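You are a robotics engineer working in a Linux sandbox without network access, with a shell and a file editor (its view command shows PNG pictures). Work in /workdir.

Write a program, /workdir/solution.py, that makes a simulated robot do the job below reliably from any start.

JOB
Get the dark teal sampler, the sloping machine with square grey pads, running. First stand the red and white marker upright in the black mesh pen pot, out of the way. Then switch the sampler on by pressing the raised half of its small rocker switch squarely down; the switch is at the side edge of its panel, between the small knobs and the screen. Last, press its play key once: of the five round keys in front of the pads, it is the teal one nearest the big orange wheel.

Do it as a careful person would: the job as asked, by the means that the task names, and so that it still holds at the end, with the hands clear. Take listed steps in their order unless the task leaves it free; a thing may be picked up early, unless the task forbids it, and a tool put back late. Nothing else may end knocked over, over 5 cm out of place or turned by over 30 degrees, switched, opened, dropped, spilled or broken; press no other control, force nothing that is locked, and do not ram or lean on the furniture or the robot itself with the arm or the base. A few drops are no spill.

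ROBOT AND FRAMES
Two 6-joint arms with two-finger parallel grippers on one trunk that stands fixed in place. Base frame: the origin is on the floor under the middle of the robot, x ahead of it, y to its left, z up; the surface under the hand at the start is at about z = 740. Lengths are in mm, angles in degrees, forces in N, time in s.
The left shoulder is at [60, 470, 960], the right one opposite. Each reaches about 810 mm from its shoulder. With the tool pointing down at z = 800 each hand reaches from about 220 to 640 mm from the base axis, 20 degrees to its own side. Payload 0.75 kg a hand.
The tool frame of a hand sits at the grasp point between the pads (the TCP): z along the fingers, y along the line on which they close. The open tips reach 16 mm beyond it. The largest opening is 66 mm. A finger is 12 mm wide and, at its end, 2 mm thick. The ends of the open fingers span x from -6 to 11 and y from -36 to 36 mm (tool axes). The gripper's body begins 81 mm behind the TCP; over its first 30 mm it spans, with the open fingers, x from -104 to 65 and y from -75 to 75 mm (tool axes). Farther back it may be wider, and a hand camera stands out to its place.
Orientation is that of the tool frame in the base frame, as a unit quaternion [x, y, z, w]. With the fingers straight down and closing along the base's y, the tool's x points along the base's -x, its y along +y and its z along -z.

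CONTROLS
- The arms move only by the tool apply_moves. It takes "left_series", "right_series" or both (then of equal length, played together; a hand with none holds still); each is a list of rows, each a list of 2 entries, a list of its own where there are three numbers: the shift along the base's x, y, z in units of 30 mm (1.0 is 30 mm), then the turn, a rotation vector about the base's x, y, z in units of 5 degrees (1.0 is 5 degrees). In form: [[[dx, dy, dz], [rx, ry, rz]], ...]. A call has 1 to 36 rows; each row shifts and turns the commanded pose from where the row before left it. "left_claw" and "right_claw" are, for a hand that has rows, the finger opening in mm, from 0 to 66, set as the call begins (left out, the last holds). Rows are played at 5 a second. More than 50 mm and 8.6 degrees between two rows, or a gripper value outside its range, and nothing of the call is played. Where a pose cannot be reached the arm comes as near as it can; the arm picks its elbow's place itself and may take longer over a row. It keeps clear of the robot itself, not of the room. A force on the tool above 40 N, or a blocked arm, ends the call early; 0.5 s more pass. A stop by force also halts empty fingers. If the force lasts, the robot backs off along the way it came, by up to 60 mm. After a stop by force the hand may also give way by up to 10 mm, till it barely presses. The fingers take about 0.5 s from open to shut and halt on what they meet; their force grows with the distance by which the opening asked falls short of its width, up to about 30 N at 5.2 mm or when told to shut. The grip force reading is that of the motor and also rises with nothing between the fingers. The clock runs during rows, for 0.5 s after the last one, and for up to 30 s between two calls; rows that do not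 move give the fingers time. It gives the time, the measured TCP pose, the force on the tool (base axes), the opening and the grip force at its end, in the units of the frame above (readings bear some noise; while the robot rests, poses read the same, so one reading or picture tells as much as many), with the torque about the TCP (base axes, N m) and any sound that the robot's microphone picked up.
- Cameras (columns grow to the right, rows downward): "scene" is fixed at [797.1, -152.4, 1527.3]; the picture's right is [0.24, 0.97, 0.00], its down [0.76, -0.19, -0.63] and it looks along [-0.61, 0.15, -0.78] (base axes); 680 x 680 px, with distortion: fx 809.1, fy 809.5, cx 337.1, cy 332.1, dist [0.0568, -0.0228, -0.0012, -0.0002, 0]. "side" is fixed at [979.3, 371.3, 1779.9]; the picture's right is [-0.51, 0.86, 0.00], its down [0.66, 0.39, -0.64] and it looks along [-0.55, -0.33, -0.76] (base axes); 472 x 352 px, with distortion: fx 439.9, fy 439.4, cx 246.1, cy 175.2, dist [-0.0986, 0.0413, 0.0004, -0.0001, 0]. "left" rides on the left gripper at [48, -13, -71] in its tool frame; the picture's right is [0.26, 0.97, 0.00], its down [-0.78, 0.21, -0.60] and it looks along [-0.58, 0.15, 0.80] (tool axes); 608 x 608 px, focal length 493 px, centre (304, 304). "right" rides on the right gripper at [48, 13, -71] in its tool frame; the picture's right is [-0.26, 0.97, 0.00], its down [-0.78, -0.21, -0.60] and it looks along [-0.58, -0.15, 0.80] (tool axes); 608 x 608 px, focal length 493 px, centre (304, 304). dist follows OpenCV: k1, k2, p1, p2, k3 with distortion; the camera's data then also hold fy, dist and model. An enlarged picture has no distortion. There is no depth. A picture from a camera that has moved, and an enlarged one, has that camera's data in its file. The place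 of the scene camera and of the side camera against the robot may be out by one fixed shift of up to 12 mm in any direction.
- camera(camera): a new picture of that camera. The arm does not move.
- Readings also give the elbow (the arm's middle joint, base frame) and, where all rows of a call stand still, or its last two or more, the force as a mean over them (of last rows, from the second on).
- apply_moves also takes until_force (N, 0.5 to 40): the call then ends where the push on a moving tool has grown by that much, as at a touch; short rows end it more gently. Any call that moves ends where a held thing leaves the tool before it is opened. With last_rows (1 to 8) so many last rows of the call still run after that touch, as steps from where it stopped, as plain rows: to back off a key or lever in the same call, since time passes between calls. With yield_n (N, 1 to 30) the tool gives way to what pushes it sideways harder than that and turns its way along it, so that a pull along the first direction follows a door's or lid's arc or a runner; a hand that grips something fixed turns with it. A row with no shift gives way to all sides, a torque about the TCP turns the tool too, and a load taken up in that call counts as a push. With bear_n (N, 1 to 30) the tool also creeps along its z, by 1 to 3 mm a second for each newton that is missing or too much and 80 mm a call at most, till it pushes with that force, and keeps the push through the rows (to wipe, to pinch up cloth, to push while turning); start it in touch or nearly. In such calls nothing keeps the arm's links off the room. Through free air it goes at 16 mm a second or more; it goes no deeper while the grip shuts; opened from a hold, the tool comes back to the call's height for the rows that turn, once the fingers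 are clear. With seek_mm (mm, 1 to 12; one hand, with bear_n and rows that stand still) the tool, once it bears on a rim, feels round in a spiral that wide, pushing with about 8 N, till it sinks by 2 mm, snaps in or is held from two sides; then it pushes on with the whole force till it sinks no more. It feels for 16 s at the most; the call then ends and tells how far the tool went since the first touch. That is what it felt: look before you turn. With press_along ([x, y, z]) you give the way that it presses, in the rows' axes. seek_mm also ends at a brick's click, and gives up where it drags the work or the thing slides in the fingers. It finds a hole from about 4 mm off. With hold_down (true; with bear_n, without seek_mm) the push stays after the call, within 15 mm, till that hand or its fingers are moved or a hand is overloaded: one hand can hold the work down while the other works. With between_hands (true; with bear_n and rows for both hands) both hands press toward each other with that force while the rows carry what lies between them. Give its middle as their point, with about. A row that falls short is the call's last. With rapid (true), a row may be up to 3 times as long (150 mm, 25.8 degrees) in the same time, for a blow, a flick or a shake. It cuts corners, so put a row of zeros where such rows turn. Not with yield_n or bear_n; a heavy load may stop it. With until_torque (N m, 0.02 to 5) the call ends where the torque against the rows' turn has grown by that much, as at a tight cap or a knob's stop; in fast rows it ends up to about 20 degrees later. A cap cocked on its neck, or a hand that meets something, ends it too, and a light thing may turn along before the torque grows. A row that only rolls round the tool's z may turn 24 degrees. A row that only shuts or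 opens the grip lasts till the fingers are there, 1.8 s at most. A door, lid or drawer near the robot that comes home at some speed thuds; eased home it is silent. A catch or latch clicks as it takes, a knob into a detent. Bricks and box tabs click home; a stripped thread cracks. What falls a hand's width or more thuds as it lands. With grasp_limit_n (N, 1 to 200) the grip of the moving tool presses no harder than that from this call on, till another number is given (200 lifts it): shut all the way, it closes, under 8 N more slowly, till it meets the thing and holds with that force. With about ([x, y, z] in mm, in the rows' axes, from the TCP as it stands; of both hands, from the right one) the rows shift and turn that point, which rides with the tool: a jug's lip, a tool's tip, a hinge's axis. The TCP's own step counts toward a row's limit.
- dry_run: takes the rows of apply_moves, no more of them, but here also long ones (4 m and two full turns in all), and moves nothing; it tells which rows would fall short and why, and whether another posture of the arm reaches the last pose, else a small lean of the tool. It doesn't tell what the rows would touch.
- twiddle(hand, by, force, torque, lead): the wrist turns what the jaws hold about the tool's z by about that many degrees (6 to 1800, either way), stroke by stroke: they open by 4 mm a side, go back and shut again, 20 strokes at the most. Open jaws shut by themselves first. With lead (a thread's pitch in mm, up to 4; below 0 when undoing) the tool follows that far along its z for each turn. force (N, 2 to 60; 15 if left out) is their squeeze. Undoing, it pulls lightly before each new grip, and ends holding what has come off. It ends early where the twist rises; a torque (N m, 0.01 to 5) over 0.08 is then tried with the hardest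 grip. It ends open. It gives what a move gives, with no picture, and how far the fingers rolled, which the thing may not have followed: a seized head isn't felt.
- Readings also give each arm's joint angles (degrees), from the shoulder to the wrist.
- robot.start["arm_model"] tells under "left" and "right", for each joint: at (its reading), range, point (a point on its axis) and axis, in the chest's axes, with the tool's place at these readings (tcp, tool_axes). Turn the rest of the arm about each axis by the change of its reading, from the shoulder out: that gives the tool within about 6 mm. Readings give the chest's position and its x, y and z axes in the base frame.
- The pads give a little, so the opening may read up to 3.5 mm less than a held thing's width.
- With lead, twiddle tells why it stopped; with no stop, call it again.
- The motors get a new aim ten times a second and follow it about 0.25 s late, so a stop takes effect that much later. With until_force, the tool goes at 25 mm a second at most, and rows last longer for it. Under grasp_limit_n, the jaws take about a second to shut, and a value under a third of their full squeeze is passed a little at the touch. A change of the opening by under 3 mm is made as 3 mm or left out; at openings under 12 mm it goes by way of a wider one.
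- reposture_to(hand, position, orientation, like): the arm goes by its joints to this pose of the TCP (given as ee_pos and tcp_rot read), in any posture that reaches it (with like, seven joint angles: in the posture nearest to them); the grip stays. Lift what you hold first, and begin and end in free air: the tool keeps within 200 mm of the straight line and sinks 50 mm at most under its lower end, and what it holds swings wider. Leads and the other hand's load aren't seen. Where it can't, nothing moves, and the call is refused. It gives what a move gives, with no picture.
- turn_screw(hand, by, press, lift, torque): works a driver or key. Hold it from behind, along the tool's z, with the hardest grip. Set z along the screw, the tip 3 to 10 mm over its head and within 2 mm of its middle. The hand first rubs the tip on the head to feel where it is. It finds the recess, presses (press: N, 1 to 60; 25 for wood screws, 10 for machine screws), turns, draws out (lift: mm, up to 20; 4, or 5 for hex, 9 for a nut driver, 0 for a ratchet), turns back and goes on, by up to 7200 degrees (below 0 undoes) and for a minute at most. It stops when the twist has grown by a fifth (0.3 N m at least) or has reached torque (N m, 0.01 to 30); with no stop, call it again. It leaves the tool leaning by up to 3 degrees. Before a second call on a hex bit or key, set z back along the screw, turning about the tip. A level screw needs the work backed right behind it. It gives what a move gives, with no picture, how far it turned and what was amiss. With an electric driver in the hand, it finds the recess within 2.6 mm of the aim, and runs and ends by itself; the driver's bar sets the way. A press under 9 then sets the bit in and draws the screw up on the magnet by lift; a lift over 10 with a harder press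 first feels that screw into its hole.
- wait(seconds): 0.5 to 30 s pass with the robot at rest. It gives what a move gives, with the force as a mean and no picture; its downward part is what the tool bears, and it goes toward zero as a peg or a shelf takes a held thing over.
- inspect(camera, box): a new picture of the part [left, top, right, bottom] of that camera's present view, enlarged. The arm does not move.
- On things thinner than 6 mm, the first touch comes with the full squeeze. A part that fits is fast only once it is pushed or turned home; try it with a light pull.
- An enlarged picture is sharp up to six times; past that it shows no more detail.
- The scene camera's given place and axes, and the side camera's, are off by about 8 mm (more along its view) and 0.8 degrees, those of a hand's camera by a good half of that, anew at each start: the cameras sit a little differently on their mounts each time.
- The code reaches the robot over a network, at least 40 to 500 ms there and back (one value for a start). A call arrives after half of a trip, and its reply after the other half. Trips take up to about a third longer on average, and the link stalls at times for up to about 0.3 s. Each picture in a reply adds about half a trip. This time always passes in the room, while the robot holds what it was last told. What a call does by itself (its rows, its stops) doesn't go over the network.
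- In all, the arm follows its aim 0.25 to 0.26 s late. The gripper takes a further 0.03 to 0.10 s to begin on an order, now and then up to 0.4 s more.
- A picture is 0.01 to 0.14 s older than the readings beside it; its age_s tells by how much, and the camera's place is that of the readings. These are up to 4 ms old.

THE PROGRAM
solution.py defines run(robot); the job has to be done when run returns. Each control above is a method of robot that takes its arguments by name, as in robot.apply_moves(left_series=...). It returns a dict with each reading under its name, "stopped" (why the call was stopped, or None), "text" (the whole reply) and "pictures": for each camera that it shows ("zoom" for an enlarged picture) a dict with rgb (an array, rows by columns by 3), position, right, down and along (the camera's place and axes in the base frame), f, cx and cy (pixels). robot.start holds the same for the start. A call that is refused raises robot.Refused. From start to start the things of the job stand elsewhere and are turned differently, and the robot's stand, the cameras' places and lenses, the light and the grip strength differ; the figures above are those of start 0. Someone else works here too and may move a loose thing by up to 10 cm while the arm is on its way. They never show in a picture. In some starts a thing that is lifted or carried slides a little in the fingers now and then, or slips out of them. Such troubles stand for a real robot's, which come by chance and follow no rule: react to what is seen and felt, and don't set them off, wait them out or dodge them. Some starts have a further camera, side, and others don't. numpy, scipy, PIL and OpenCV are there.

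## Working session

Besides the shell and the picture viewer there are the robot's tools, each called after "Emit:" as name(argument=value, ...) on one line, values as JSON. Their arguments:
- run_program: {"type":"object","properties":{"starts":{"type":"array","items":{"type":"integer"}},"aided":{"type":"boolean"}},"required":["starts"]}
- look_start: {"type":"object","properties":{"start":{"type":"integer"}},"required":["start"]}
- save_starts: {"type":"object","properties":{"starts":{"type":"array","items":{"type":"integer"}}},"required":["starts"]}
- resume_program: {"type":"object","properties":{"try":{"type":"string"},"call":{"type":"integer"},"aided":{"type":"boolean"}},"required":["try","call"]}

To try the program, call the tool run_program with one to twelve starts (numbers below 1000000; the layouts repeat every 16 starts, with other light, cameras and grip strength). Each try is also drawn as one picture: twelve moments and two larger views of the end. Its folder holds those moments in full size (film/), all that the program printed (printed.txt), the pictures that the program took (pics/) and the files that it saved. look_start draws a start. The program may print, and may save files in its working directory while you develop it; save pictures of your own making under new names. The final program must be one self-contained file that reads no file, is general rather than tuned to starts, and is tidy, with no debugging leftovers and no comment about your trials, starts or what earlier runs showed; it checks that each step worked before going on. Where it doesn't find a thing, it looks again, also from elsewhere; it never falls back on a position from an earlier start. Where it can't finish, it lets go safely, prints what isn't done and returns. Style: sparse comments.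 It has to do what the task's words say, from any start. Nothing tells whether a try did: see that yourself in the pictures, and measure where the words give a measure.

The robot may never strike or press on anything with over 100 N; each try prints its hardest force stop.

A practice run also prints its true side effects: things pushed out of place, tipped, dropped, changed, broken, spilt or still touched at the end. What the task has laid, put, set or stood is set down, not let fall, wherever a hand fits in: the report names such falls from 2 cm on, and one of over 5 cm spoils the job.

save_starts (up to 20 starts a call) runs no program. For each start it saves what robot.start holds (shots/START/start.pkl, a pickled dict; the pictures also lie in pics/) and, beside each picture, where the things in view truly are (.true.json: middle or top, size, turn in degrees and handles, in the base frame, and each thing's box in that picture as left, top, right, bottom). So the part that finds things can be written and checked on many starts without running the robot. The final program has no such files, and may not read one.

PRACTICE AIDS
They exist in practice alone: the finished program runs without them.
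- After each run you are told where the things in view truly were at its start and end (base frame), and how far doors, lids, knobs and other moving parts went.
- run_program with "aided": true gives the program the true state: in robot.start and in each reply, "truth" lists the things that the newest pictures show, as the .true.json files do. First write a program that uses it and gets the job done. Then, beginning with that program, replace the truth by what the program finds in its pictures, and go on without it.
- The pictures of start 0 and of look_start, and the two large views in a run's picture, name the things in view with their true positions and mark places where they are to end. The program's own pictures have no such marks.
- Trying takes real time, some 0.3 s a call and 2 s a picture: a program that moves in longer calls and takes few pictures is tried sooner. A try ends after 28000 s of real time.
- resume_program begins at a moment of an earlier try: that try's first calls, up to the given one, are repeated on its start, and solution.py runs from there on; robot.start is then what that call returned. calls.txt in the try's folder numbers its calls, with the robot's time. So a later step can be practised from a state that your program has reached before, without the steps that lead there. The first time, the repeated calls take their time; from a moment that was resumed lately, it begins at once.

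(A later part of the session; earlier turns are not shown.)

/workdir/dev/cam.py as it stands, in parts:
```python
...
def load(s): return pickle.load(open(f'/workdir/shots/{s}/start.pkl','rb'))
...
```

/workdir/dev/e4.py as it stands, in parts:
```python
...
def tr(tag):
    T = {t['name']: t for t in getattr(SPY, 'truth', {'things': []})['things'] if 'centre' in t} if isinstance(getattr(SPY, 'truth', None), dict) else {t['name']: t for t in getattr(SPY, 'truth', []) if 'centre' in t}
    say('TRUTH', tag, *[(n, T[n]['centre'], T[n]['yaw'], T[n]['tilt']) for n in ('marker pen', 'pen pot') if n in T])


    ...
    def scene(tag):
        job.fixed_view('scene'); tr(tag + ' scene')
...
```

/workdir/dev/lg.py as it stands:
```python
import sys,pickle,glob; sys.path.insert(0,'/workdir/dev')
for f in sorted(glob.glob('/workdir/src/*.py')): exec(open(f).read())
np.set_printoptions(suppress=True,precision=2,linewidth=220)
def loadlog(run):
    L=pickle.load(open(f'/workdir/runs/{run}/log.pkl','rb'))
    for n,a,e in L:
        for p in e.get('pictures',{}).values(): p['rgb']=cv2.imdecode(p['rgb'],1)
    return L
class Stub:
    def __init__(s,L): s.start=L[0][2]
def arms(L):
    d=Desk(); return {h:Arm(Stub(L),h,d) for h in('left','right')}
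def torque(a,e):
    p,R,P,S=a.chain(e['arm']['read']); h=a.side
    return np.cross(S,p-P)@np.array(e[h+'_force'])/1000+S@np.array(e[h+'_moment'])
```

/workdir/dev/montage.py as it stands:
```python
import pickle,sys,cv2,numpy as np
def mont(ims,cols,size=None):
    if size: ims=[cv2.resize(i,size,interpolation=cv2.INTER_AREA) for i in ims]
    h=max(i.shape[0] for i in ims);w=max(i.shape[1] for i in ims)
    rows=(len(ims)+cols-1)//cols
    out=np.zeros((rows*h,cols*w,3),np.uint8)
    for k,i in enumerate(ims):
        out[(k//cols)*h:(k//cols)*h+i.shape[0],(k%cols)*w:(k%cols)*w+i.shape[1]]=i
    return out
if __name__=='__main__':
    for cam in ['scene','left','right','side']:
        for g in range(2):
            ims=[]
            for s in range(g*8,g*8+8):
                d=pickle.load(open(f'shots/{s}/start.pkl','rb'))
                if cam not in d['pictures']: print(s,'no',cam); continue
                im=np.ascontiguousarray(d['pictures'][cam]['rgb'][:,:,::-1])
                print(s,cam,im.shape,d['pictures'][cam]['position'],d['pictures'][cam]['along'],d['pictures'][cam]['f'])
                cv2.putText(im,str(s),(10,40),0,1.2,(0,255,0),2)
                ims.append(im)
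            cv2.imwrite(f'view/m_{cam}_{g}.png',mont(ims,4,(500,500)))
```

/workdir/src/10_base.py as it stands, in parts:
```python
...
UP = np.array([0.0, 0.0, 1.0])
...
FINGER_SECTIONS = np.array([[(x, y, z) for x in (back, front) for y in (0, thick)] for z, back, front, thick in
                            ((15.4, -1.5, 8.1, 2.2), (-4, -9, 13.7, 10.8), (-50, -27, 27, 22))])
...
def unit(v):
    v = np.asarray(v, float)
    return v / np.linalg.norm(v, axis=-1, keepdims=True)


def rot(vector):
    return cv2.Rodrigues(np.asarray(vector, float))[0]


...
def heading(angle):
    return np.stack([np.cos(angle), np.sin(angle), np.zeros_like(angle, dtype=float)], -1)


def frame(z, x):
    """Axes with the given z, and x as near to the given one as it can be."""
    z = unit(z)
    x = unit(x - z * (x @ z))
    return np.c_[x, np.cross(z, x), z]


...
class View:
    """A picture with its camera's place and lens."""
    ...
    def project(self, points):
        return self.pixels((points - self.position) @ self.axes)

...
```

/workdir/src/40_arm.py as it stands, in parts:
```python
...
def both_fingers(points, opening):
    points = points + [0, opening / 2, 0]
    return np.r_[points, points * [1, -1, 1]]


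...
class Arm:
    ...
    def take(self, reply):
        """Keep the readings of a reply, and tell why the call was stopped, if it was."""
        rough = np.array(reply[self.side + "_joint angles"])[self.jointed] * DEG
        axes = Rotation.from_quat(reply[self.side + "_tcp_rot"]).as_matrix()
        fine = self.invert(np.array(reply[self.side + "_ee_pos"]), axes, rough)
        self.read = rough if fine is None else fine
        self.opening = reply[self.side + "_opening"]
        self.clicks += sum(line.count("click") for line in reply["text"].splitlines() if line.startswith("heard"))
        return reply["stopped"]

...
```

View /workdir/view/a.png

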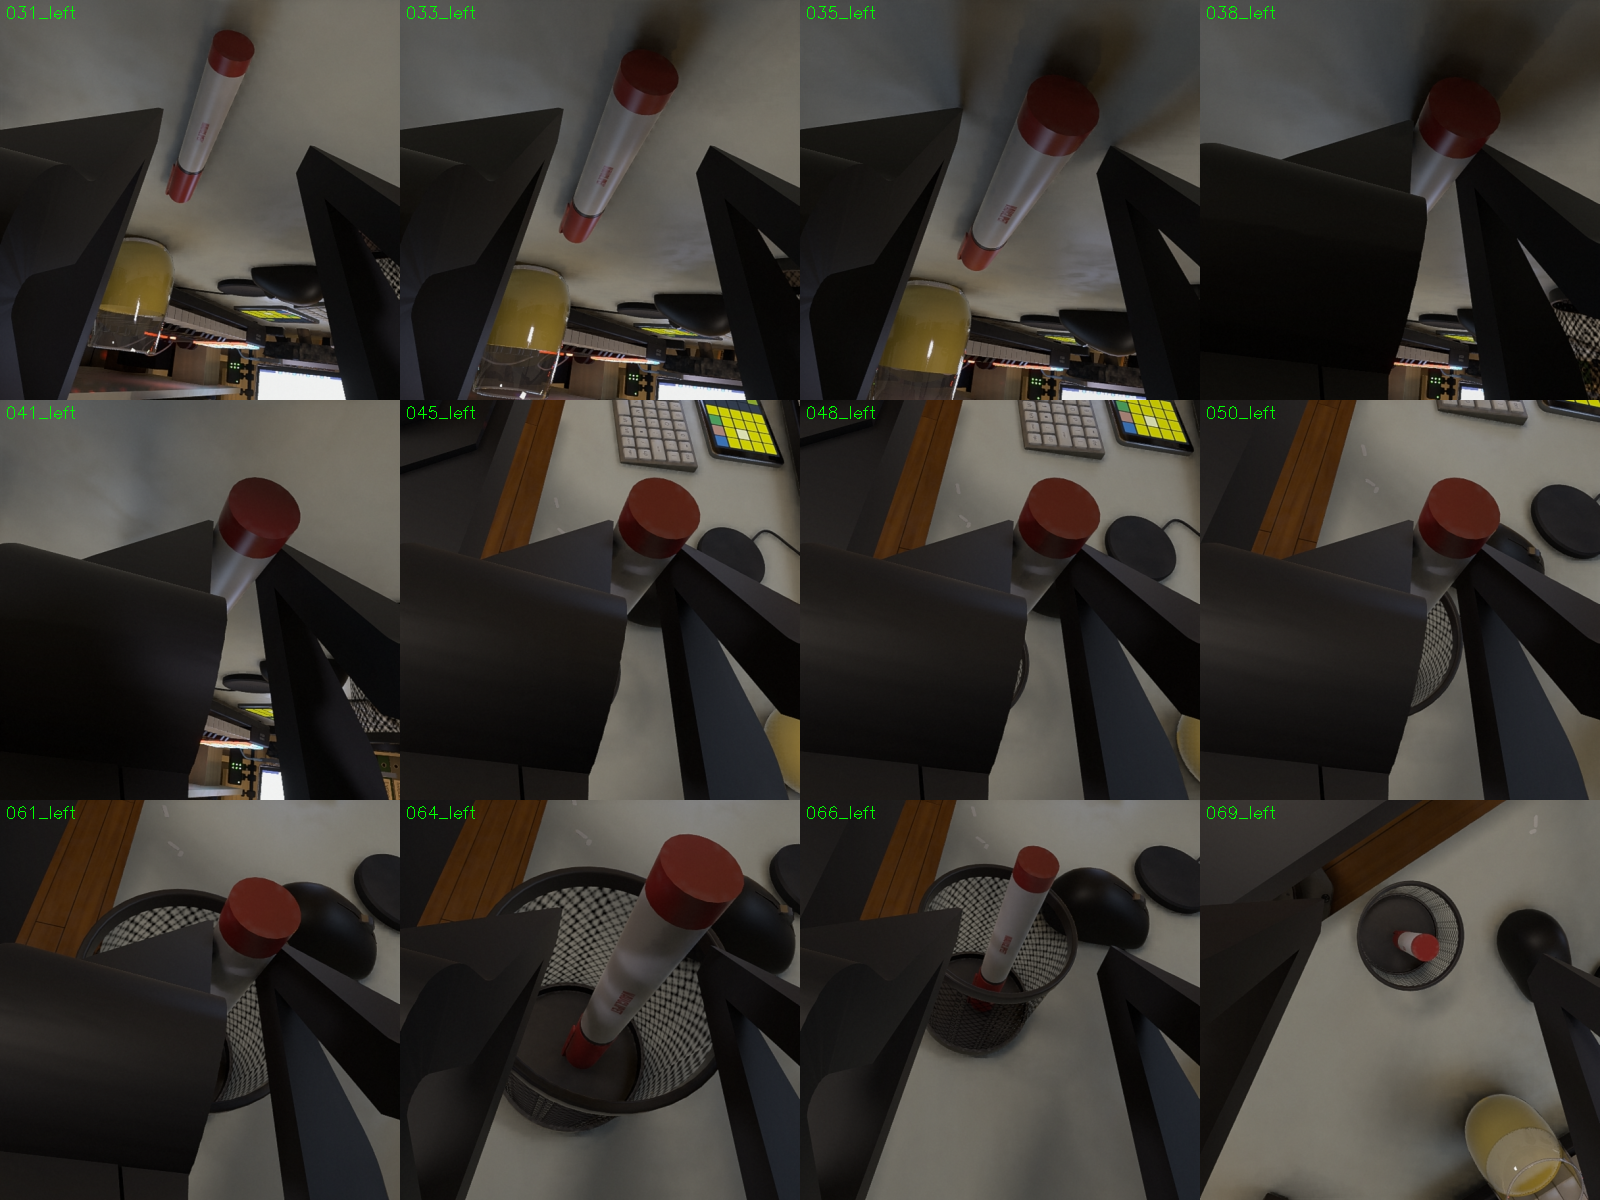

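```bash
cd /workdir && for s in 1 10; do echo == $s; grep -v "fit\|reply \[\]" runs/021_start$s/notes.txt | sed -n '/TRUTH pot/,$p' | sed "s/'marker pen', //; s/('pen pot', \(.*\))/P \1/" | cut -c1-170; done; python3 - <<'EOF'
import glob,cv2,sys
sys.path.insert(0,'dev')
from montage import mont
F=sorted(glob.glob('runs/021_start10/pics/*left.png'))[-12:]
F=[F[i] for i in (0,2,3,5,6,8)]+sorted(glob.glob('runs/021_start10/pics/*scene.png'))[2:3]+sorted(glob.glob('runs/021_start1/pics/*scene.png'))[2:3]+sorted(glob.glob('runs/021_start2/pics/*left.png'))[-6:-4]+sorted(glob.glob('runs/021_start13/pics/*left.png'))[-6:-4]
ims=[]
for f in F:
    im=cv2.resize(cv2.imread(f),(400,400),interpolation=cv2.INTER_AREA); cv2.putText(im,f[9:-4].replace('/pics',''),(5,18),0,0.55,(0,255,0),1); ims.append(im)
cv2.imwrite('view/a.png',mont(ims,4))
EOF
```

```text
== 1
#19 t=59 TRUTH pot ([346.0, 64.0, 749.0], 50.0, 0) P [265.0, 255.0, 789.0], 27.0, 0
#19 t=59 pot [267.  254.  738.4] 0.6213966608047485
#20 t=64 travel l [44.8 23.  96.2 33.8 51.  84.9] at [341.7  70.9 892.7] miss [ 1.   0.5 -0. ] band [ 1. 16.  5.  1.  2.  2.] bias [ -0. -16.  -5.   2.   1.  -3.]
#21 t=64 TRUTH marker ([346.0, 64.0, 749.0], 50.0, 0) P [265.0, 255.0, 789.0], 27.0, 0
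#21 t=64 marker (array([342.8,  61.5, 747.4]), array([0.7, 0.8, 0. ]))
#21 t=64 plan 7.7469086464212475 [313.6  27.5 756.3] [ 0.3  0.4 -0.9] [-95.   -0.   60.6] [-88.3  -0.   46.9] 15.000138897406828 31.788869776282638 2.7469086464212475 (np
#22 t=70 travel l [ 72.4  54.6  53.  -23.5  88.1 125.7] at [291.2   2.3 816.6] miss [-0.9 -0.3 -1.5] band [ 1. 15.  5.  2.  1.  2.] bias [ -0. -19.  -3.   1.   0.  -1.]
#23 t=70 TRUTH hover ([346.0, 64.0, 749.0], 50.0, 0) P [265.0, 255.0, 789.0], 27.0, 0
#24 t=72 line l [305.9  18.6 778.4] miss [-0.6  0.6  0.5] [ 0.1  0.4 -0. ] F [1.5, -6.4, 4.5] op 44.0 
#25 t=72 TRUTH near ([346.0, 64.0, 749.0], 50.0, 0) P [265.0, 255.0, 789.0], 27.0, 0
#26 t=75 line l [313.6  27.5 756.3] miss [-1.1 -0.8  1.4] [ 0.2 -0.1 -0.4] F [2.7, -15.5, 10.6] op 44.4 
#27 t=75 TRUTH at ([346.0, 64.0, 749.0], 50.0, 0) P [265.0, 255.0, 789.0], 27.0, 0
#28 t=77 grip 15.6
#29 t=77 TRUTH gripped ([345.0, 65.0, 749.0], 49.0, 2) P [265.0, 255.0, 789.0], 27.0, 0
#30 t=80 line l [310.8  27.9 817.8] miss [ 0.6 -0.3  1. ] [-0.4  0.1  0. ] F [-0.5, 0.6, -8.2] op 15.5 
#31 t=80 TRUTH lifted ([345.0, 65.0, 810.0], 49.0, 2) P [265.0, 255.0, 789.0], 27.0, 0
#32 t=80 TRUTH lifted scene ([345.0, 64.0, 810.0], 49.0, 1) P [265.0, 255.0, 789.0], 27.0, 0
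#33 t=90 travel l [ 62.5  25.5  90.  -28.  120.1 -29.2] at [269.  244.4 981.5] miss [-0.3  0.9  0.2] band [ 1. 15.  5.  2.  2.  2.] bias [ -0. -15.  -5.  -0.   0.   1.]
#34 t=90 TRUTH over ([267.0, 255.0, 933.0], 59.0, 90) P [265.0, 255.0, 789.0], 27.0, 0
#35 t=90 TRUTH over scene ([267.0, 255.0, 933.0], 65.0, 90) P [265.0, 255.0, 789.0], 27.0, 0
#36 t=92 line l [269.3 243.6 961.2] miss [ 0.1 -0.3 -1.1] [-0.3  0.  -0. ] F [2.2, -5.2, 5.2] op 15.5 
#37 t=92 TRUTH rim ([268.0, 254.0, 912.0], 27.0, 90) P [265.0, 255.0, 789.0], 27.0, 0
#38 t=95 line l [269.3 243.6 906.2] miss [-0.1 -0.7  0. ] [-0.3  0.1  0.2] F [2.8, -4.2, 5.3] op 15.5 
#39 t=95 TRUTH inside ([268.0, 253.0, 858.0], 21.0, 90) P [265.0, 255.0, 789.0], 27.0, 0
#40 t=98 line l [269.3 243.6 868.2] miss [-0.4 -0.3  0.3] [-0.3 -0.1  0.1] F [2.2, -5.1, 4.5] op 15.5 
#41 t=99 line l [269.3 243.6 856.2] miss [-0.3  0.4  3.4] [0.1 0.1 0.1] F [-3.0, 4.8, 14.0] op 15.5 
#42 t=100 line l [269.3 243.6 856.2] miss [-0.2  0.2  3.3] [ 0.1  0.  -0. ] F [-5.3, 8.6, 14.5] op 15.5 
#43 t=102 line l [269.3 243.6 856.2] miss [0.1 0.1 3.2] [ 0.2 -0.  -0.1] F [-7.3, 9.1, 18.3] op 15.5 
#44 t=103 line l [269.3 243.6 856.2] miss [ 0.2 -0.   3.4] [ 0.4 -0.1 -0.3] F [-6.9, 10.5, 20.2] op 15.5 
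#45 t=104 line l [269.3 243.6 856.2] miss [ 0.4 -0.1  3.4] [ 0.3 -0.1 -0.2] F [-3.9, 2.4, 21.1] op 15.5 
#46 t=106 line l [269.3 243.6 856.2] miss [ 0.7 -0.   3.3] [ 0.4 -0.3 -0.4] F [-3.7, 3.1, 23.9] op 15.6 
#47 t=107 line l [269.3 243.6 856.2] miss [0.7 0.1 3.2] [ 0.5 -0.4 -0.3] F [-0.6, -3.1, 24.4] op 15.6 
#48 t=107 TRUTH down ([269.0, 254.0, 811.0], 65.0, 91) P [265.0, 255.0, 789.0], 27.0, 0
#50 t=110 TRUTH open ([270.0, 255.0, 811.0], 84.0, 90) P [265.0, 255.0, 789.0], 27.0, 0
#51 t=113 line l [269.3 190.8 904.7] miss [ -0.7   0.4 -11.1] [0.5 0.7 0.1] F [-7.3, 18.1, 1.8] op 44.6 
#52 t=113 TRUTH back ([270.0, 255.0, 811.0], 84.0, 90) P [265.0, 255.0, 789.0], 27.0, 0
#53 t=113 TRUTH back scene ([270.0, 255.0, 811.0], 84.0, 90) P [265.0, 255.0, 789.0], 27.0, 0
#54 t=118 travel l [ 48.8   7.7  95.1   1.1 102.3   2.4] at [ 261.2  235.6 1001.2] miss [ 1.3 -1.1 -0.9] band [ 2. 15.  5.  2.  4.  3.] bias [ -1. -13.  -5.   0.   1.   1
#55 t=118 TRUTH end ([270.0, 255.0, 811.0], 84.0, 90) P [265.0, 255.0, 789.0], 27.0, 0
#56 t=124 travel l [  5.  -16.5 102.7   0.   93.9  -0.1] at [ 331.1  447.4 1084.9] miss [ 1.   0.8 -0.1] band [ 1. 16.  5.  2.  4.  2.] bias [  0. -15.  -4.   0.   1.   2
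#57 t=124 TRUTH end scene ([270.0, 255.0, 811.0], 84.0, 90) P [265.0, 255.0, 789.0], 27.0, 0
== 10
#18 t=45 TRUTH pot ([278.0, 63.0, 749.0], 19.0, 0) P [235.0, 211.0, 789.0], 51.0, 0
#18 t=45 pot [237.  210.  739.1] 0.7634243369102478
#19 t=48 travel l [ 63.5  44.5  56.6   0.6 103.9   1.5] at [264.5  56.5 891.5] miss [-0.4  1.6 -1.6] band [ 1. 15.  5.  2.  2.  2.] bias [ -0. -19.  -3.  -0.  -1.  -0.]
#20 t=48 TRUTH marker ([278.0, 63.0, 749.0], 19.0, 0) P [235.0, 211.0, 789.0], 51.0, 0
#20 t=48 marker (array([276.4,  61.2, 748.1]), array([1. , 0.3, 0. ]))
#20 t=48 plan 13.870130527367312 [317.5  73.5 757.8] [-0.3  0.  -1. ] [-104.7    0.    36.1] [-97.   -0.   24.2] 15.206506163140261 24.27137335456051 5.330130527367311 (n
#21 t=54 travel l [  51.    43.1   70.6   10.8   78.  -113.4] at [336.3  70.5 826.5] miss [ 0.1 -0.3  1.4] band [ 1. 15.  6.  2.  2.  2.] bias [ -1. -18.  -3.   0.  -1.  
#22 t=54 TRUTH hover ([278.0, 63.0, 749.0], 19.0, 0) P [235.0, 211.0, 789.0], 51.0, 0
#23 t=56 line l [324.1  72.5 781.8] miss [-0.4  0.3 -1.8] [ 0.2  0.1 -0.1] F [3.9, -3.3, 6.2] op 44.0 
#24 t=56 TRUTH near ([278.0, 63.0, 749.0], 19.0, 0) P [235.0, 211.0, 789.0], 51.0, 0
#25 t=57 line l [317.5  73.5 757.8] miss [0.5 0.5 1.6] [ 0.1 -0.1  0.2] F [6.8, -4.8, 8.0] op 43.6 
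#26 t=58 line l [317.5  73.5 757.8] miss [0.5 0.4 1.6] [ 0.1 -0.1  0.2] F [-1.8, 5.5, 10.3] op 43.6 
#27 t=59 line l [317.5  73.5 757.8] miss [0.6 0.4 1.6] [ 0.  -0.1  0.2] F [-2.1, 5.6, 9.9] op 43.6 
#28 t=60 line l [317.5  73.5 757.8] miss [0.8 0.3 1.5] [-0.2 -0.  -0.4] F [-2.2, 6.5, 11.7] op 43.2 
#29 t=61 line l [317.5  73.5 757.8] miss [0.8 0.1 1.4] [-0.2 -0.  -0.1] F [-9.8, 13.9, 12.3] op 43.0 
#30 t=61 TRUTH at ([278.0, 63.0, 749.0], 19.0, 0) P [235.0, 211.0, 789.0], 51.0, 0
#31 t=63 grip 16.4
#32 t=63 TRUTH gripped ([278.0, 61.0, 752.0], 18.0, 33) P [235.0, 211.0, 789.0], 51.0, 0
#33 t=65 line l [318.5  72.4 818.1] miss [-0.2 -1.5 -3.4] [ 0.   0.2 -0.4] F [-3.2, 1.5, -9.6] op 16.4 
#34 t=65 TRUTH lifted ([279.0, 60.0, 809.0], 18.0, 33) P [235.0, 211.0, 789.0], 51.0, 0
#35 t=65 TRUTH lifted scene ([279.0, 60.0, 809.0], 18.0, 33) P [235.0, 211.0, 789.0], 51.0, 0
#36 t=73 travel l [ 28.7  12.2 113.4  50.7  97.2  44.8] at [224.5 205.5 976.7] miss [-0.6  0.8 -2.1] band [ 1. 17.  3.  2.  3.  3.] bias [ -0. -18.  -2.   1.  -1.   0.]
#37 t=73 TRUTH over ([221.0, 207.0, 934.0], -147.0, 88) P [235.0, 211.0, 789.0], 51.0, 0
#38 t=73 TRUTH over scene ([221.0, 207.0, 934.0], -147.0, 88) P [235.0, 211.0, 789.0], 51.0, 0
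#39 t=74 line l [225.1 204.7 958.8] miss [ 1.3 -0.4 -2. ] [ 0.  -0.2  0.3] F [2.9, 0.3, 6.4] op 16.6 
#40 t=74 TRUTH rim ([223.0, 206.0, 914.0], -159.0, 88) P [235.0, 211.0, 789.0], 51.0, 0
#41 t=76 line l [225.1 204.7 903.8] miss [ 1.2 -0.3 -1.1] [ 0.1 -0.4 -0.1] F [3.5, -0.5, 6.2] op 16.6 
#42 t=76 TRUTH inside ([222.0, 206.0, 860.0], -159.0, 88) P [235.0, 211.0, 789.0], 51.0, 0
#43 t=78 line l [225.1 204.7 865.8] miss [0.1 0.  0.1] [ 0.1 -0.1  0.1] F [3.8, -1.4, 4.6] op 16.6 
#44 t=78 line l [225.1 204.7 853.8] miss [-0.6  0.1  0.6] [0.2 0.3 0.2] F [-7.0, 6.3, 9.9] op 16.6 
#45 t=78 TRUTH down ([219.0, 206.0, 812.0], -150.0, 88) P [235.0, 211.0, 789.0], 52.0, 0
#47 t=81 TRUTH open ([222.0, 207.0, 812.0], 126.0, 90) P [235.0, 211.0, 789.0], 52.0, 0
#48 t=83 line l [271.8 231.6 900.1] miss [-1.5 -0.3  0.1] [ 0.   0.2 -0.1] F [-3.6, -1.0, -9.0] op 44.6 
#49 t=83 TRUTH back ([221.0, 207.0, 811.0], 178.0, 90) P [235.0, 211.0, 789.0], 52.0, 0
#50 t=83 TRUTH back scene ([221.0, 207.0, 811.0], 178.0, 90) P [235.0, 211.0, 789.0], 52.0, 0
#51 t=87 travel l [ 43.1  -4.1 108.5  21.7  81.4  62.9] at [ 236.3  204.7 1004.6] miss [-1.7  1.3  0.6] band [ 2. 16.  4.  2.  2.  2.] bias [ -0. -15.  -4.  -0.   1.  -2.
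#52 t=87 TRUTH end ([221.0, 207.0, 811.0], 178.0, 90) P [235.0, 211.0, 789.0], 52.0, 0
#53 t=91 travel l [  5.  -16.5 102.7  -0.   93.9  -0. ] at [ 330.   447.2 1085.7] miss [-0.   0.8  0.6] band [ 1. 17.  4.  2.  2.  2.] bias [  0. -17.  -3.  -0.  -0.  -1.
#54 t=91 TRUTH end scene ([221.0, 207.0, 811.0], 178.0, 90)
```

View /workdir/view/a.png

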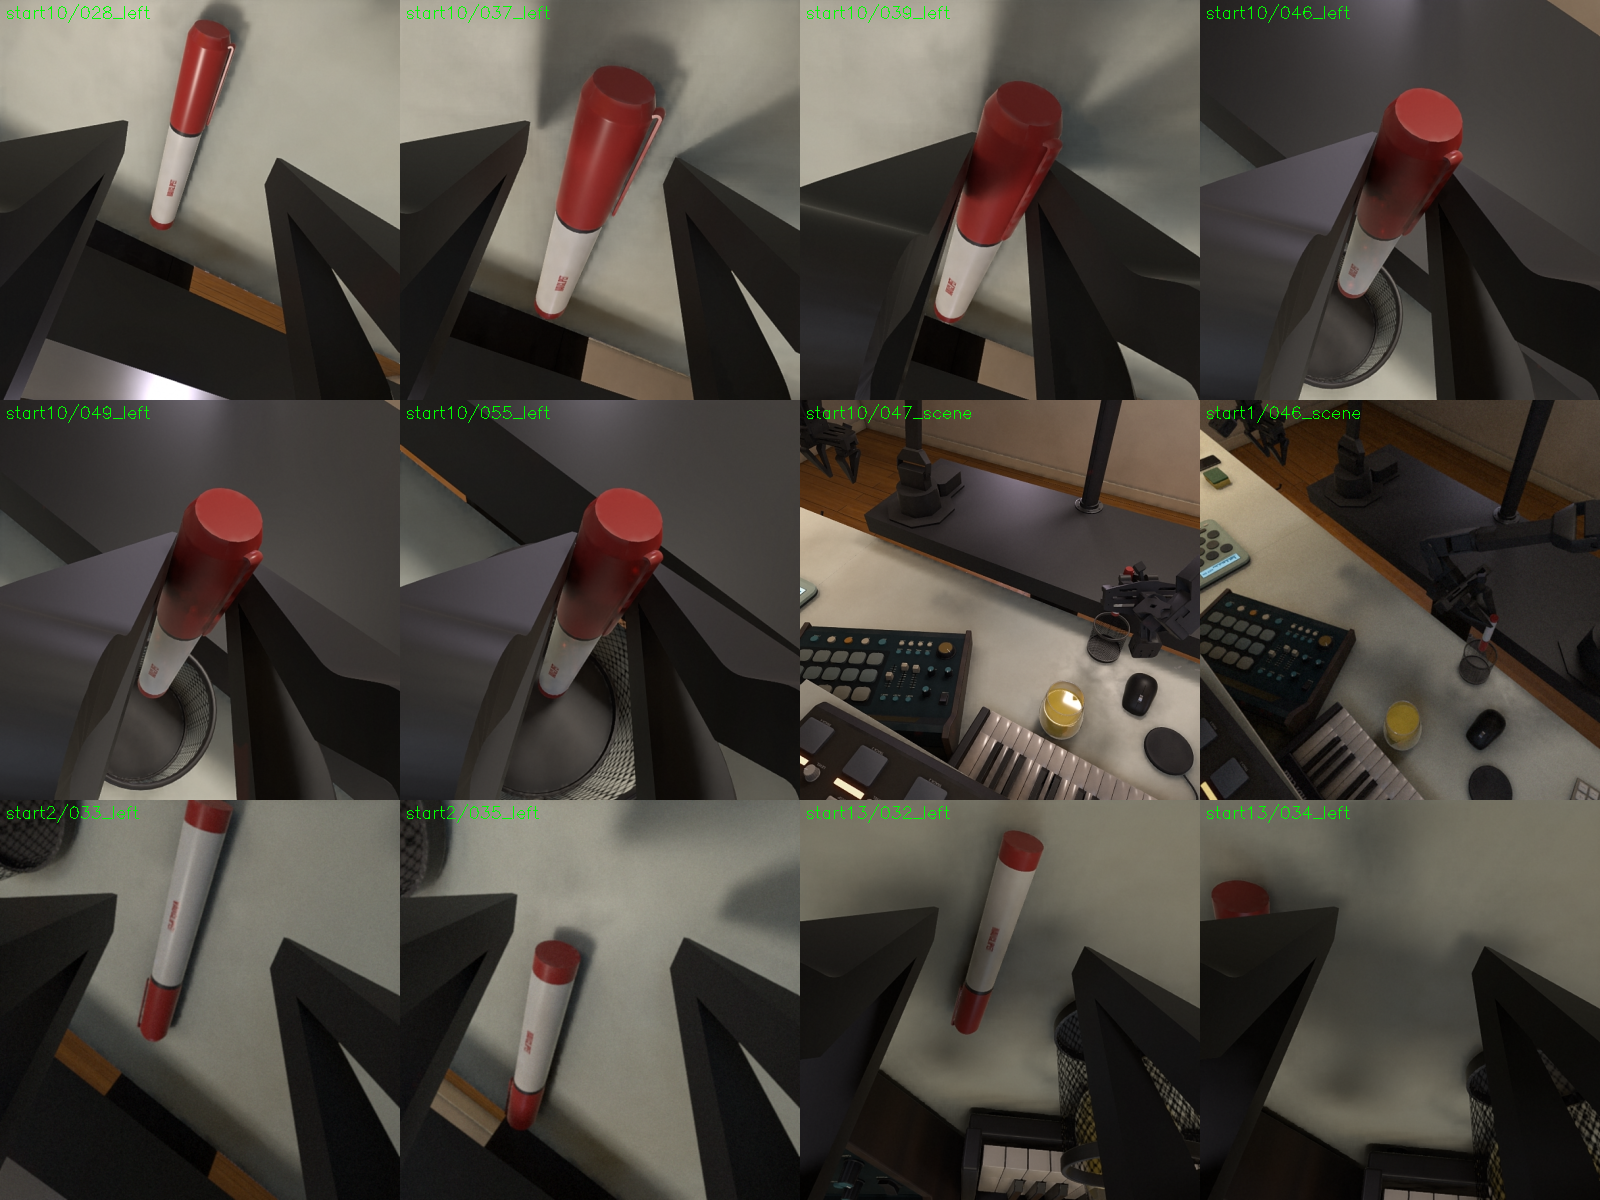

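```bash
cd /workdir && python3 - <<'EOF'
import glob,cv2,sys
sys.path.insert(0,'dev')
from montage import mont
F=sorted(glob.glob('runs/021_start10/pics/*left.png'))[-3:]+sorted(glob.glob('runs/021_start10/pics/*scene.png'))[-1:]
ims=[]
for f in F:
    im=cv2.resize(cv2.imread(f),(400,400),interpolation=cv2.INTER_AREA); cv2.putText(im,f[9:-4].replace('/pics',''),(5,18),0,0.55,(0,255,0),1); ims.append(im)
cv2.imwrite('view/a.png',mont(ims,4))
from cam import load
import numpy as np
from scipy.spatial.transform import Rotation as Ro
for s in range(20):
    d=load(s); o=[]
    for h in('left','right'):
        R=Ro.from_quat(d[h+'_tcp_rot']).as_matrix(); p=d['pictures'][h]
        o+=[((np.array(p['position'])-d[h+'_ee_pos'])@R).round(0),(np.array(p['along'])@R).round(2),round(p['f']),p['rgb'].shape[:2]]
    print(s,*o)
EOF
```

```text
0 [ 48. -13. -71.] [-0.58  0.15  0.8 ] 493 (608, 608) [ 48.  13. -71.] [-0.58 -0.15  0.8 ] 493 (608, 608)
1 [ 47. -13. -71.] [-0.58  0.15  0.8 ] 493 (608, 608) [ 48.  13. -71.] [-0.58 -0.15  0.8 ] 493 (608, 608)
2 [ 48. -12. -71.] [-0.58  0.15  0.8 ] 493 (608, 608) [ 48.  12. -71.] [-0.58 -0.15  0.8 ] 493 (608, 608)
3 [ 48. -12. -71.] [-0.58  0.15  0.8 ] 493 (608, 608) [ 48.  13. -71.] [-0.58 -0.16  0.8 ] 493 (608, 608)
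4 [ 48. -13. -71.] [-0.58  0.15  0.8 ] 493 (608, 608) [ 48.  13. -71.] [-0.58 -0.15  0.8 ] 493 (608, 608)
5 [ 48. -13. -71.] [-0.58  0.15  0.8 ] 493 (608, 608) [ 48.  13. -71.] [-0.58 -0.15  0.8 ] 493 (608, 608)
6 [ 48. -13. -71.] [-0.57  0.15  0.8 ] 493 (608, 608) [ 48.  13. -71.] [-0.58 -0.15  0.8 ] 493 (608, 608)
7 [ 48. -13. -71.] [-0.58  0.15  0.8 ] 493 (608, 608) [ 48.  13. -72.] [-0.58 -0.15  0.8 ] 493 (608, 608)
8 [ 48. -13. -71.] [-0.58  0.15  0.8 ] 493 (608, 608) [ 48.  12. -72.] [-0.58 -0.15  0.8 ] 493 (608, 608)
9 [ 48. -13. -71.] [-0.58  0.15  0.8 ] 493 (608, 608) [ 48.  12. -71.] [-0.58 -0.15  0.8 ] 493 (608, 608)
10 [ 48. -12. -71.] [-0.58  0.15  0.8 ] 493 (608, 608) [ 48.  12. -72.] [-0.58 -0.15  0.8 ] 493 (608, 608)
11 [ 48. -13. -71.] [-0.58  0.15  0.8 ] 493 (608, 608) [ 48.  12. -71.] [-0.58 -0.15  0.8 ] 493 (608, 608)
12 [ 48. -14. -71.] [-0.58  0.15  0.8 ] 493 (608, 608) [ 47.  13. -72.] [-0.58 -0.15  0.8 ] 493 (608, 608)
13 [ 49. -13. -71.] [-0.58  0.15  0.8 ] 493 (608, 608) [ 48.  13. -72.] [-0.58 -0.15  0.8 ] 493 (608, 608)
14 [ 48. -13. -71.] [-0.58  0.15  0.8 ] 493 (608, 608) [ 47.  12. -70.] [-0.58 -0.15  0.8 ] 493 (608, 608)
15 [ 48. -13. -71.] [-0.58  0.15  0.8 ] 493 (608, 608) [ 48.  13. -72.] [-0.58 -0.15  0.8 ] 493 (608, 608)
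16 [ 48. -13. -71.] [-0.58  0.15  0.8 ] 493 (608, 608) [ 47.  13. -71.] [-0.58 -0.15  0.8 ] 493 (608, 608)
17 [ 48. -12. -71.] [-0.58  0.15  0.8 ] 493 (608, 608) [ 48.  12. -71.] [-0.58 -0.15  0.8 ] 493 (608, 608)
18 [ 48. -13. -71.] [-0.58  0.15  0.8 ] 493 (608, 608) [ 48.  13. -71.] [-0.58 -0.15  0.8 ] 493 (608, 608)
19 [ 48. -12. -71.] [-0.58  0.15  0.8 ] 493 (608, 608) [ 49.  13. -71.] [-0.58 -0.15  0.8 ] 493 (608, 608)
```

View /workdir/view/a.png

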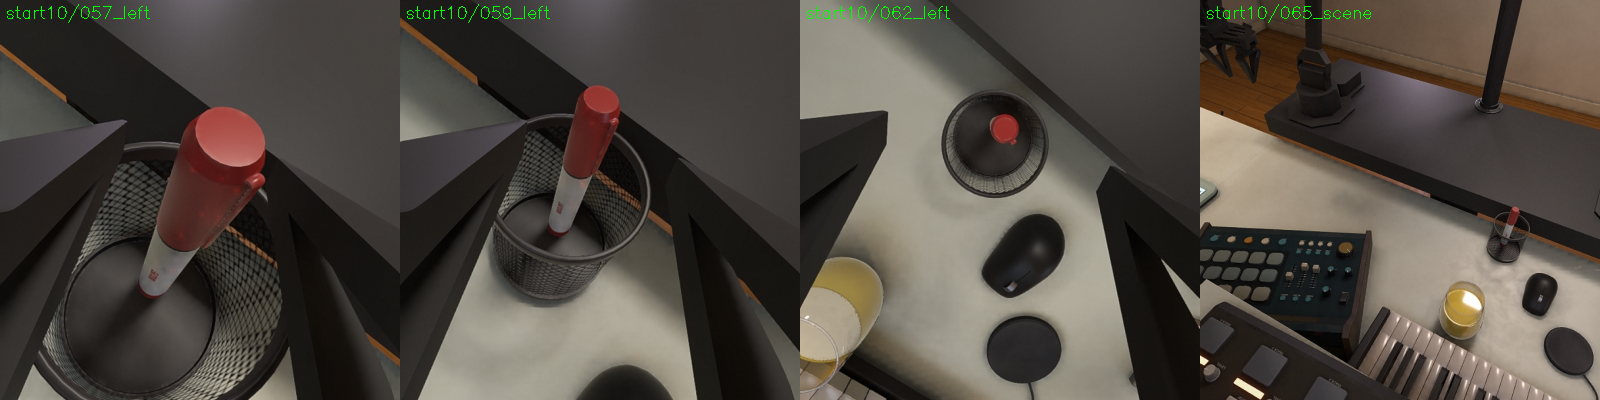

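```bash
cd /workdir && cat > dev/m1.py <<'EOF'
import sys; sys.path.insert(0,'/workdir/dev')
from lg import *
from scipy.optimize import minimize
from montage import mont
def snaps(run):
    out={}
    for n,a,e in loadlog(run):
        if 'snap' in e:
            s=e['snap']; v=View(e['pictures'][s['side']]); v.position,v.axes=s['pos'],s['axes']; s['view']=v
            s['truth']={t['name']:t for t in e.get('truth',[]) if 'centre' in t}
            out[s['tag']]=s
    return out
PARTS=[[(-67.5,8.4),(-57.5,8.4)],[(-57.5,8.4),(19.5,8.4)],[(19.5,9),(63,9),(67.5,7)]]
def outlines(view,centre,axis,parts=None):
    ring=heading(np.arange(20)*np.pi/10)@frame(axis,view.position-centre).T
    res=[]
    for part in parts or PARTS:
        uv=view.project(np.concatenate([centre+s*axis+r*ring for s,r in part]))
        res.append(cv2.convexHull(np.nan_to_num(uv).clip(-2000,2000).astype(np.float32))[:,0])
    return res
def render(view,centre,axis,parts=None):
    o=outlines(view,centre,axis,parts); im=np.zeros(view.tone.shape,np.uint8)
    order=(0,1,2) if (view.position-centre)@axis>0 else (2,1,0)
    for i in order: cv2.fillConvexPoly(im,(o[i]*16).round().astype(np.int32),255*(i!=1),cv2.LINE_AA,4)
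    return im/np.float32(255)
def draw(view,centre,axis,parts=None):
    im=np.ascontiguousarray((255*(view.rgb[...,::-1]/255)**0.7).astype(np.uint8))
    for o in outlines(view,centre,axis,parts): cv2.polylines(im,[(o*16).astype(np.int32)],True,(0,255,0),1,cv2.LINE_AA,4)
    return im
if __name__=='__main__':
    S=[(s,t) for s,ts in ((1,('hover','near','at')),(10,('hover','near','at')),(2,('hover',)),(13,('hover',))) for t in ts]
    D={s:snaps(f'021_start{s}') for s in (1,10,2,13)}
    data=[(D[s][t]['view'],D[s][t]['view'].red(),*D[s][t]['marker']) for s,t in S]
    def parts(g): return [[(-67.5,g[0]),(-67.5+g[1],g[0])],[(-67.5+g[1],g[0]),(67.5-g[2],g[0])],[(67.5-g[2],g[3]),(67.5-g[4],g[3]),(67.5,g[5])]]
    def pose(c,a,x): return c+a*x[0]+np.cross(UP,a)*x[1]+UP*x[3],rot(UP*x[2]/60)@a
    g=np.array([8.4,10,48,9,4.5,7]); X=np.zeros((len(data),4))
    for it in range(3):
        for i,(v,red,c,a) in enumerate(data):
            f=lambda x:np.abs(render(v,*pose(c,a,x),parts(g))-red).sum()/red.sum()+0.003*x[3]**2
            X[i]=minimize(f,X[i],method='Nelder-Mead',options=dict(initial_simplex=X[i]+np.r_[np.zeros((1,4)),1.5*np.eye(4)],xatol=.05,fatol=1e-3)).x
        f=lambda g:sum(np.abs(render(v,*pose(c,a,x),parts(g))-red).sum()/red.sum() for (v,red,c,a),x in zip(data,X))
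        r=minimize(f,g,method='Nelder-Mead',options=dict(initial_simplex=g+np.r_[np.zeros((1,6)),.6*np.eye(6)],xatol=.05,fatol=1e-3)); g=r.x; print(g,r.fun/len(data))
    print(X)
    cv2.imwrite('view/a.png',mont([cv2.resize(draw(v,*pose(c,a,x),parts(g))[:450,100:550],(400,400),interpolation=cv2.INTER_AREA) for (v,red,c,a),x in zip(data,X)],4))
EOF
time python3 dev/m1.py
```

```text
[ 8.34  8.11 45.78  8.7   7.33  7.17] 0.16112768650054932
[ 8.22  8.04 46.12  8.61  7.27  7.26] 0.13859152793884277
[ 8.19  7.98 46.11  8.57  7.18  7.3 ] 0.1357429474592209
[[ 2.44  0.41 -0.05 -0.27]
 [ 2.1   0.18 -0.22  0.08]
 [ 1.8   0.59 -0.03  0.39]
 [ 1.28  1.32  0.63 -0.48]
 [ 1.45  1.52  0.52 -0.23]
 [ 1.81  1.25  0.68  0.04]
 [-1.28 -0.81  0.15  0.6 ]
 [ 3.04  2.39  0.35  0.33]]
real	0m4.176s
user	0m3.765s
sys	0m0.442s
```

View /workdir/view/a.png

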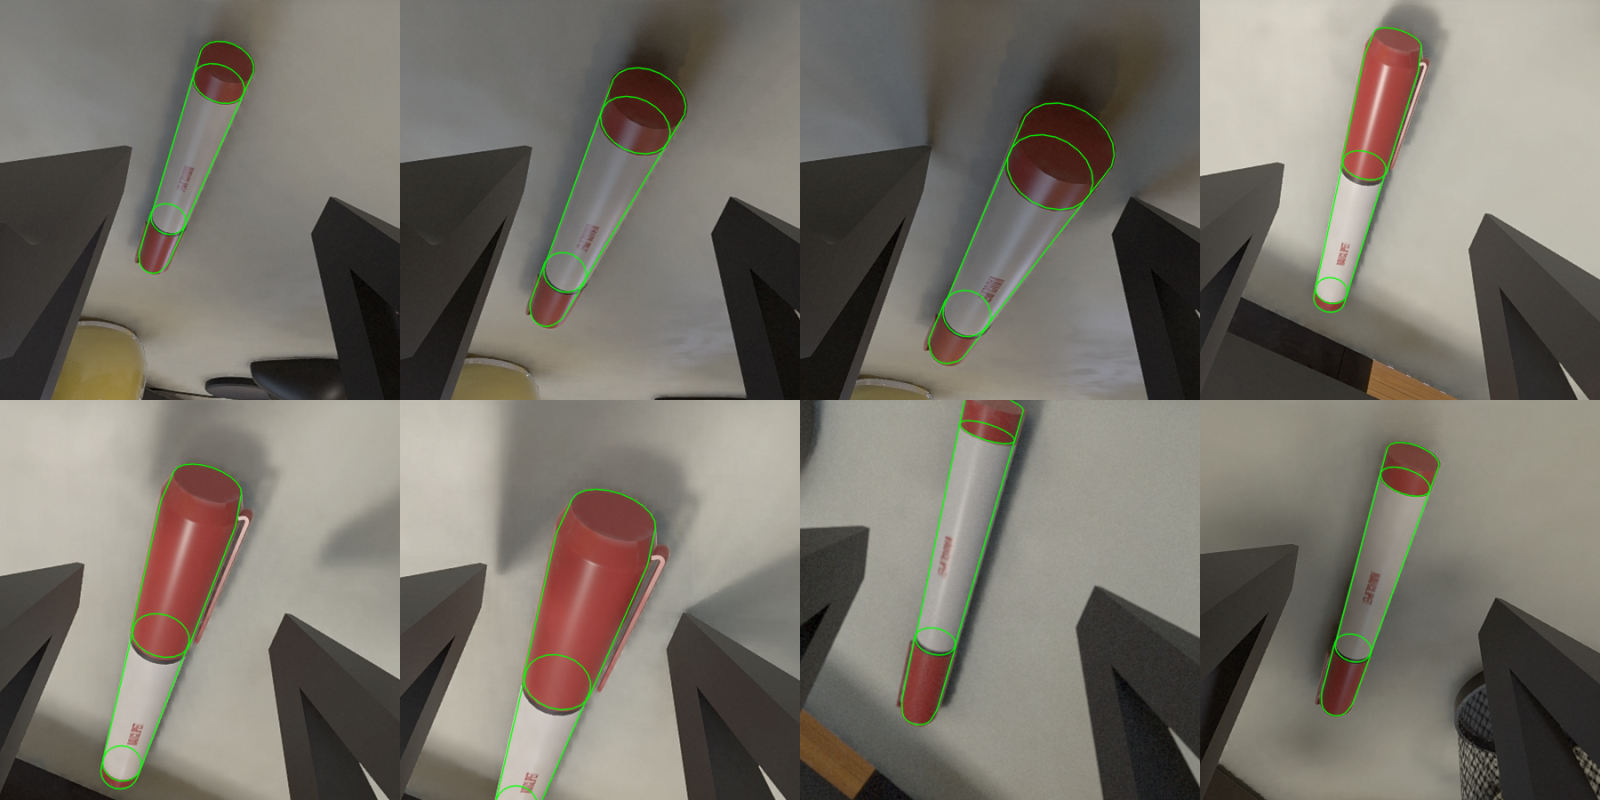

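```bash
cd /workdir && cat > dev/m2.py <<'EOF'
import sys; sys.path.insert(0,'/workdir/dev')
from m1 import *
import m1,time
m1.PARTS[:]=[[(-67.5,8.2),(-59.5,8.2)],[(-59.5,8.2),(21.5,8.2)],[(21.5,8.5),(62,8.9),(67.5,7)]]
def fingers(view,pose,opening):
    im=np.ones(view.tone.shape,np.float32)
    sec=np.r_[FINGER_SECTIONS.reshape(-1,3),[(-45,0,-72),(-45,22,-72),(20,0,-65),(20,22,-65)]]
    for f in np.split(both_fingers(sec,opening),2):
        uv=view.project(pose[0]+f@pose[1].T); uv=uv[~np.isnan(uv[:,0])]
        cv2.fillConvexPoly(im,cv2.convexHull(uv.clip(-3000,3000).astype(np.int32)),0)
    return cv2.erode(im,np.ones((15,15)))
ims=[]
for run in sys.argv[1:]:
    D=snaps(run)
    for t in ('gripped','lifted','over','down'):
        s=D[t]; v=s['view']; red=v.red(); p,R=s['pose']; foot,down=s['held']
        capdown=np.sign((D['gripped']['pose'][1]@down)@s['marker'][1])
        free=fingers(v,s['pose'],s['opening'])
        def pose(x):
            d=rot([0,x[2]/60,0])@down; d=unit(d+[0,x[4]/60,0]); grip=foot-111*down+down*x[0]+np.cross([0,1,0],down)*x[1]+[0,x[3],0]
            return p+R@(grip+43.5*d),R@d*capdown
        def f(x):
            m=render(v,*pose(x))-red
            return (np.maximum(-m,0).sum()+(np.maximum(m,0)*free).sum())/red.sum()+((x/[60,30,100,15,15])**2).sum()
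        t0=time.time(); x=np.zeros(5)
        for k in range(2):
            r=minimize(f,x,method='Nelder-Mead',options=dict(initial_simplex=x+np.r_[np.zeros((1,5)),np.diag([3,2,4,1,1])],xatol=.1,fatol=2e-3)); x=r.x
        c,a=pose(x); T=s['truth'].get('marker pen',{})
        print(run[4:],t,x,'%.2f'%r.fun,r.nfev,'%.2f'%(time.time()-t0),'c',c,'true',T.get('centre'),'axis',a)
        im=draw(v,c,a); im[(free==0)]=im[(free==0)]*0.7+[40,0,0]; ims.append(cv2.resize(im,(400,400),interpolation=cv2.INTER_AREA))
cv2.imwrite('view/a.png',mont(ims,4))
EOF
python3 dev/m2.py 021_start1 021_start10
```

```text
start1 gripped [ 1.19 -1.94  1.65  1.73 -0.4 ] 0.16 78 0.24 c [342.13  63.05 747.71] true [345.0, 65.0, 749.0] axis [ 0.66  0.75 -0.03]
start1 lifted [ 1.48 -1.86  1.22  1.84 -0.4 ] 0.11 79 0.22 c [342.88  62.65 809.07] true [345.0, 65.0, 810.0] axis [ 0.66  0.75 -0.03]
start1 over [ 7.24 -3.55  7.34  0.34 -0.17] 0.54 92 0.19 c [267.29 256.69 928.64] true [267.0, 255.0, 933.0] axis [-0.    0.12 -0.99]
start1 down [ 0.23 -2.08  3.83  1.6  -0.15] 0.04 93 0.23 c [270.5  255.52 813.35] true [269.0, 254.0, 811.0] axis [ 0.    0.07 -1.  ]
start10 gripped [-1.38 -4.31 -1.14  1.56  0.1 ] 0.14 79 0.24 c [278.09  60.23 753.08] true [278.0, 61.0, 752.0] axis [ 0.95  0.32 -0.02]
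start10 lifted [-2.23 -5.34  2.61  1.22  0.31] 0.15 69 0.22 c [278.43  59.77 808.49] true [279.0, 60.0, 809.0] axis [0.95 0.31 0.04]
start10 over [-1.79 -4.66  9.68  1.34 -0.25] 0.13 67 0.23 c [221.55 203.96 933.73] true [221.0, 207.0, 934.0] axis [-0.04 -0.03  1.  ]
start10 down [-1.81 -4.68  9.64  1.35 -0.16] 0.16 105 0.24 c [220.92 203.18 811.45] true [219.0, 206.0, 812.0] axis [-0.04 -0.02  1.  ]
```

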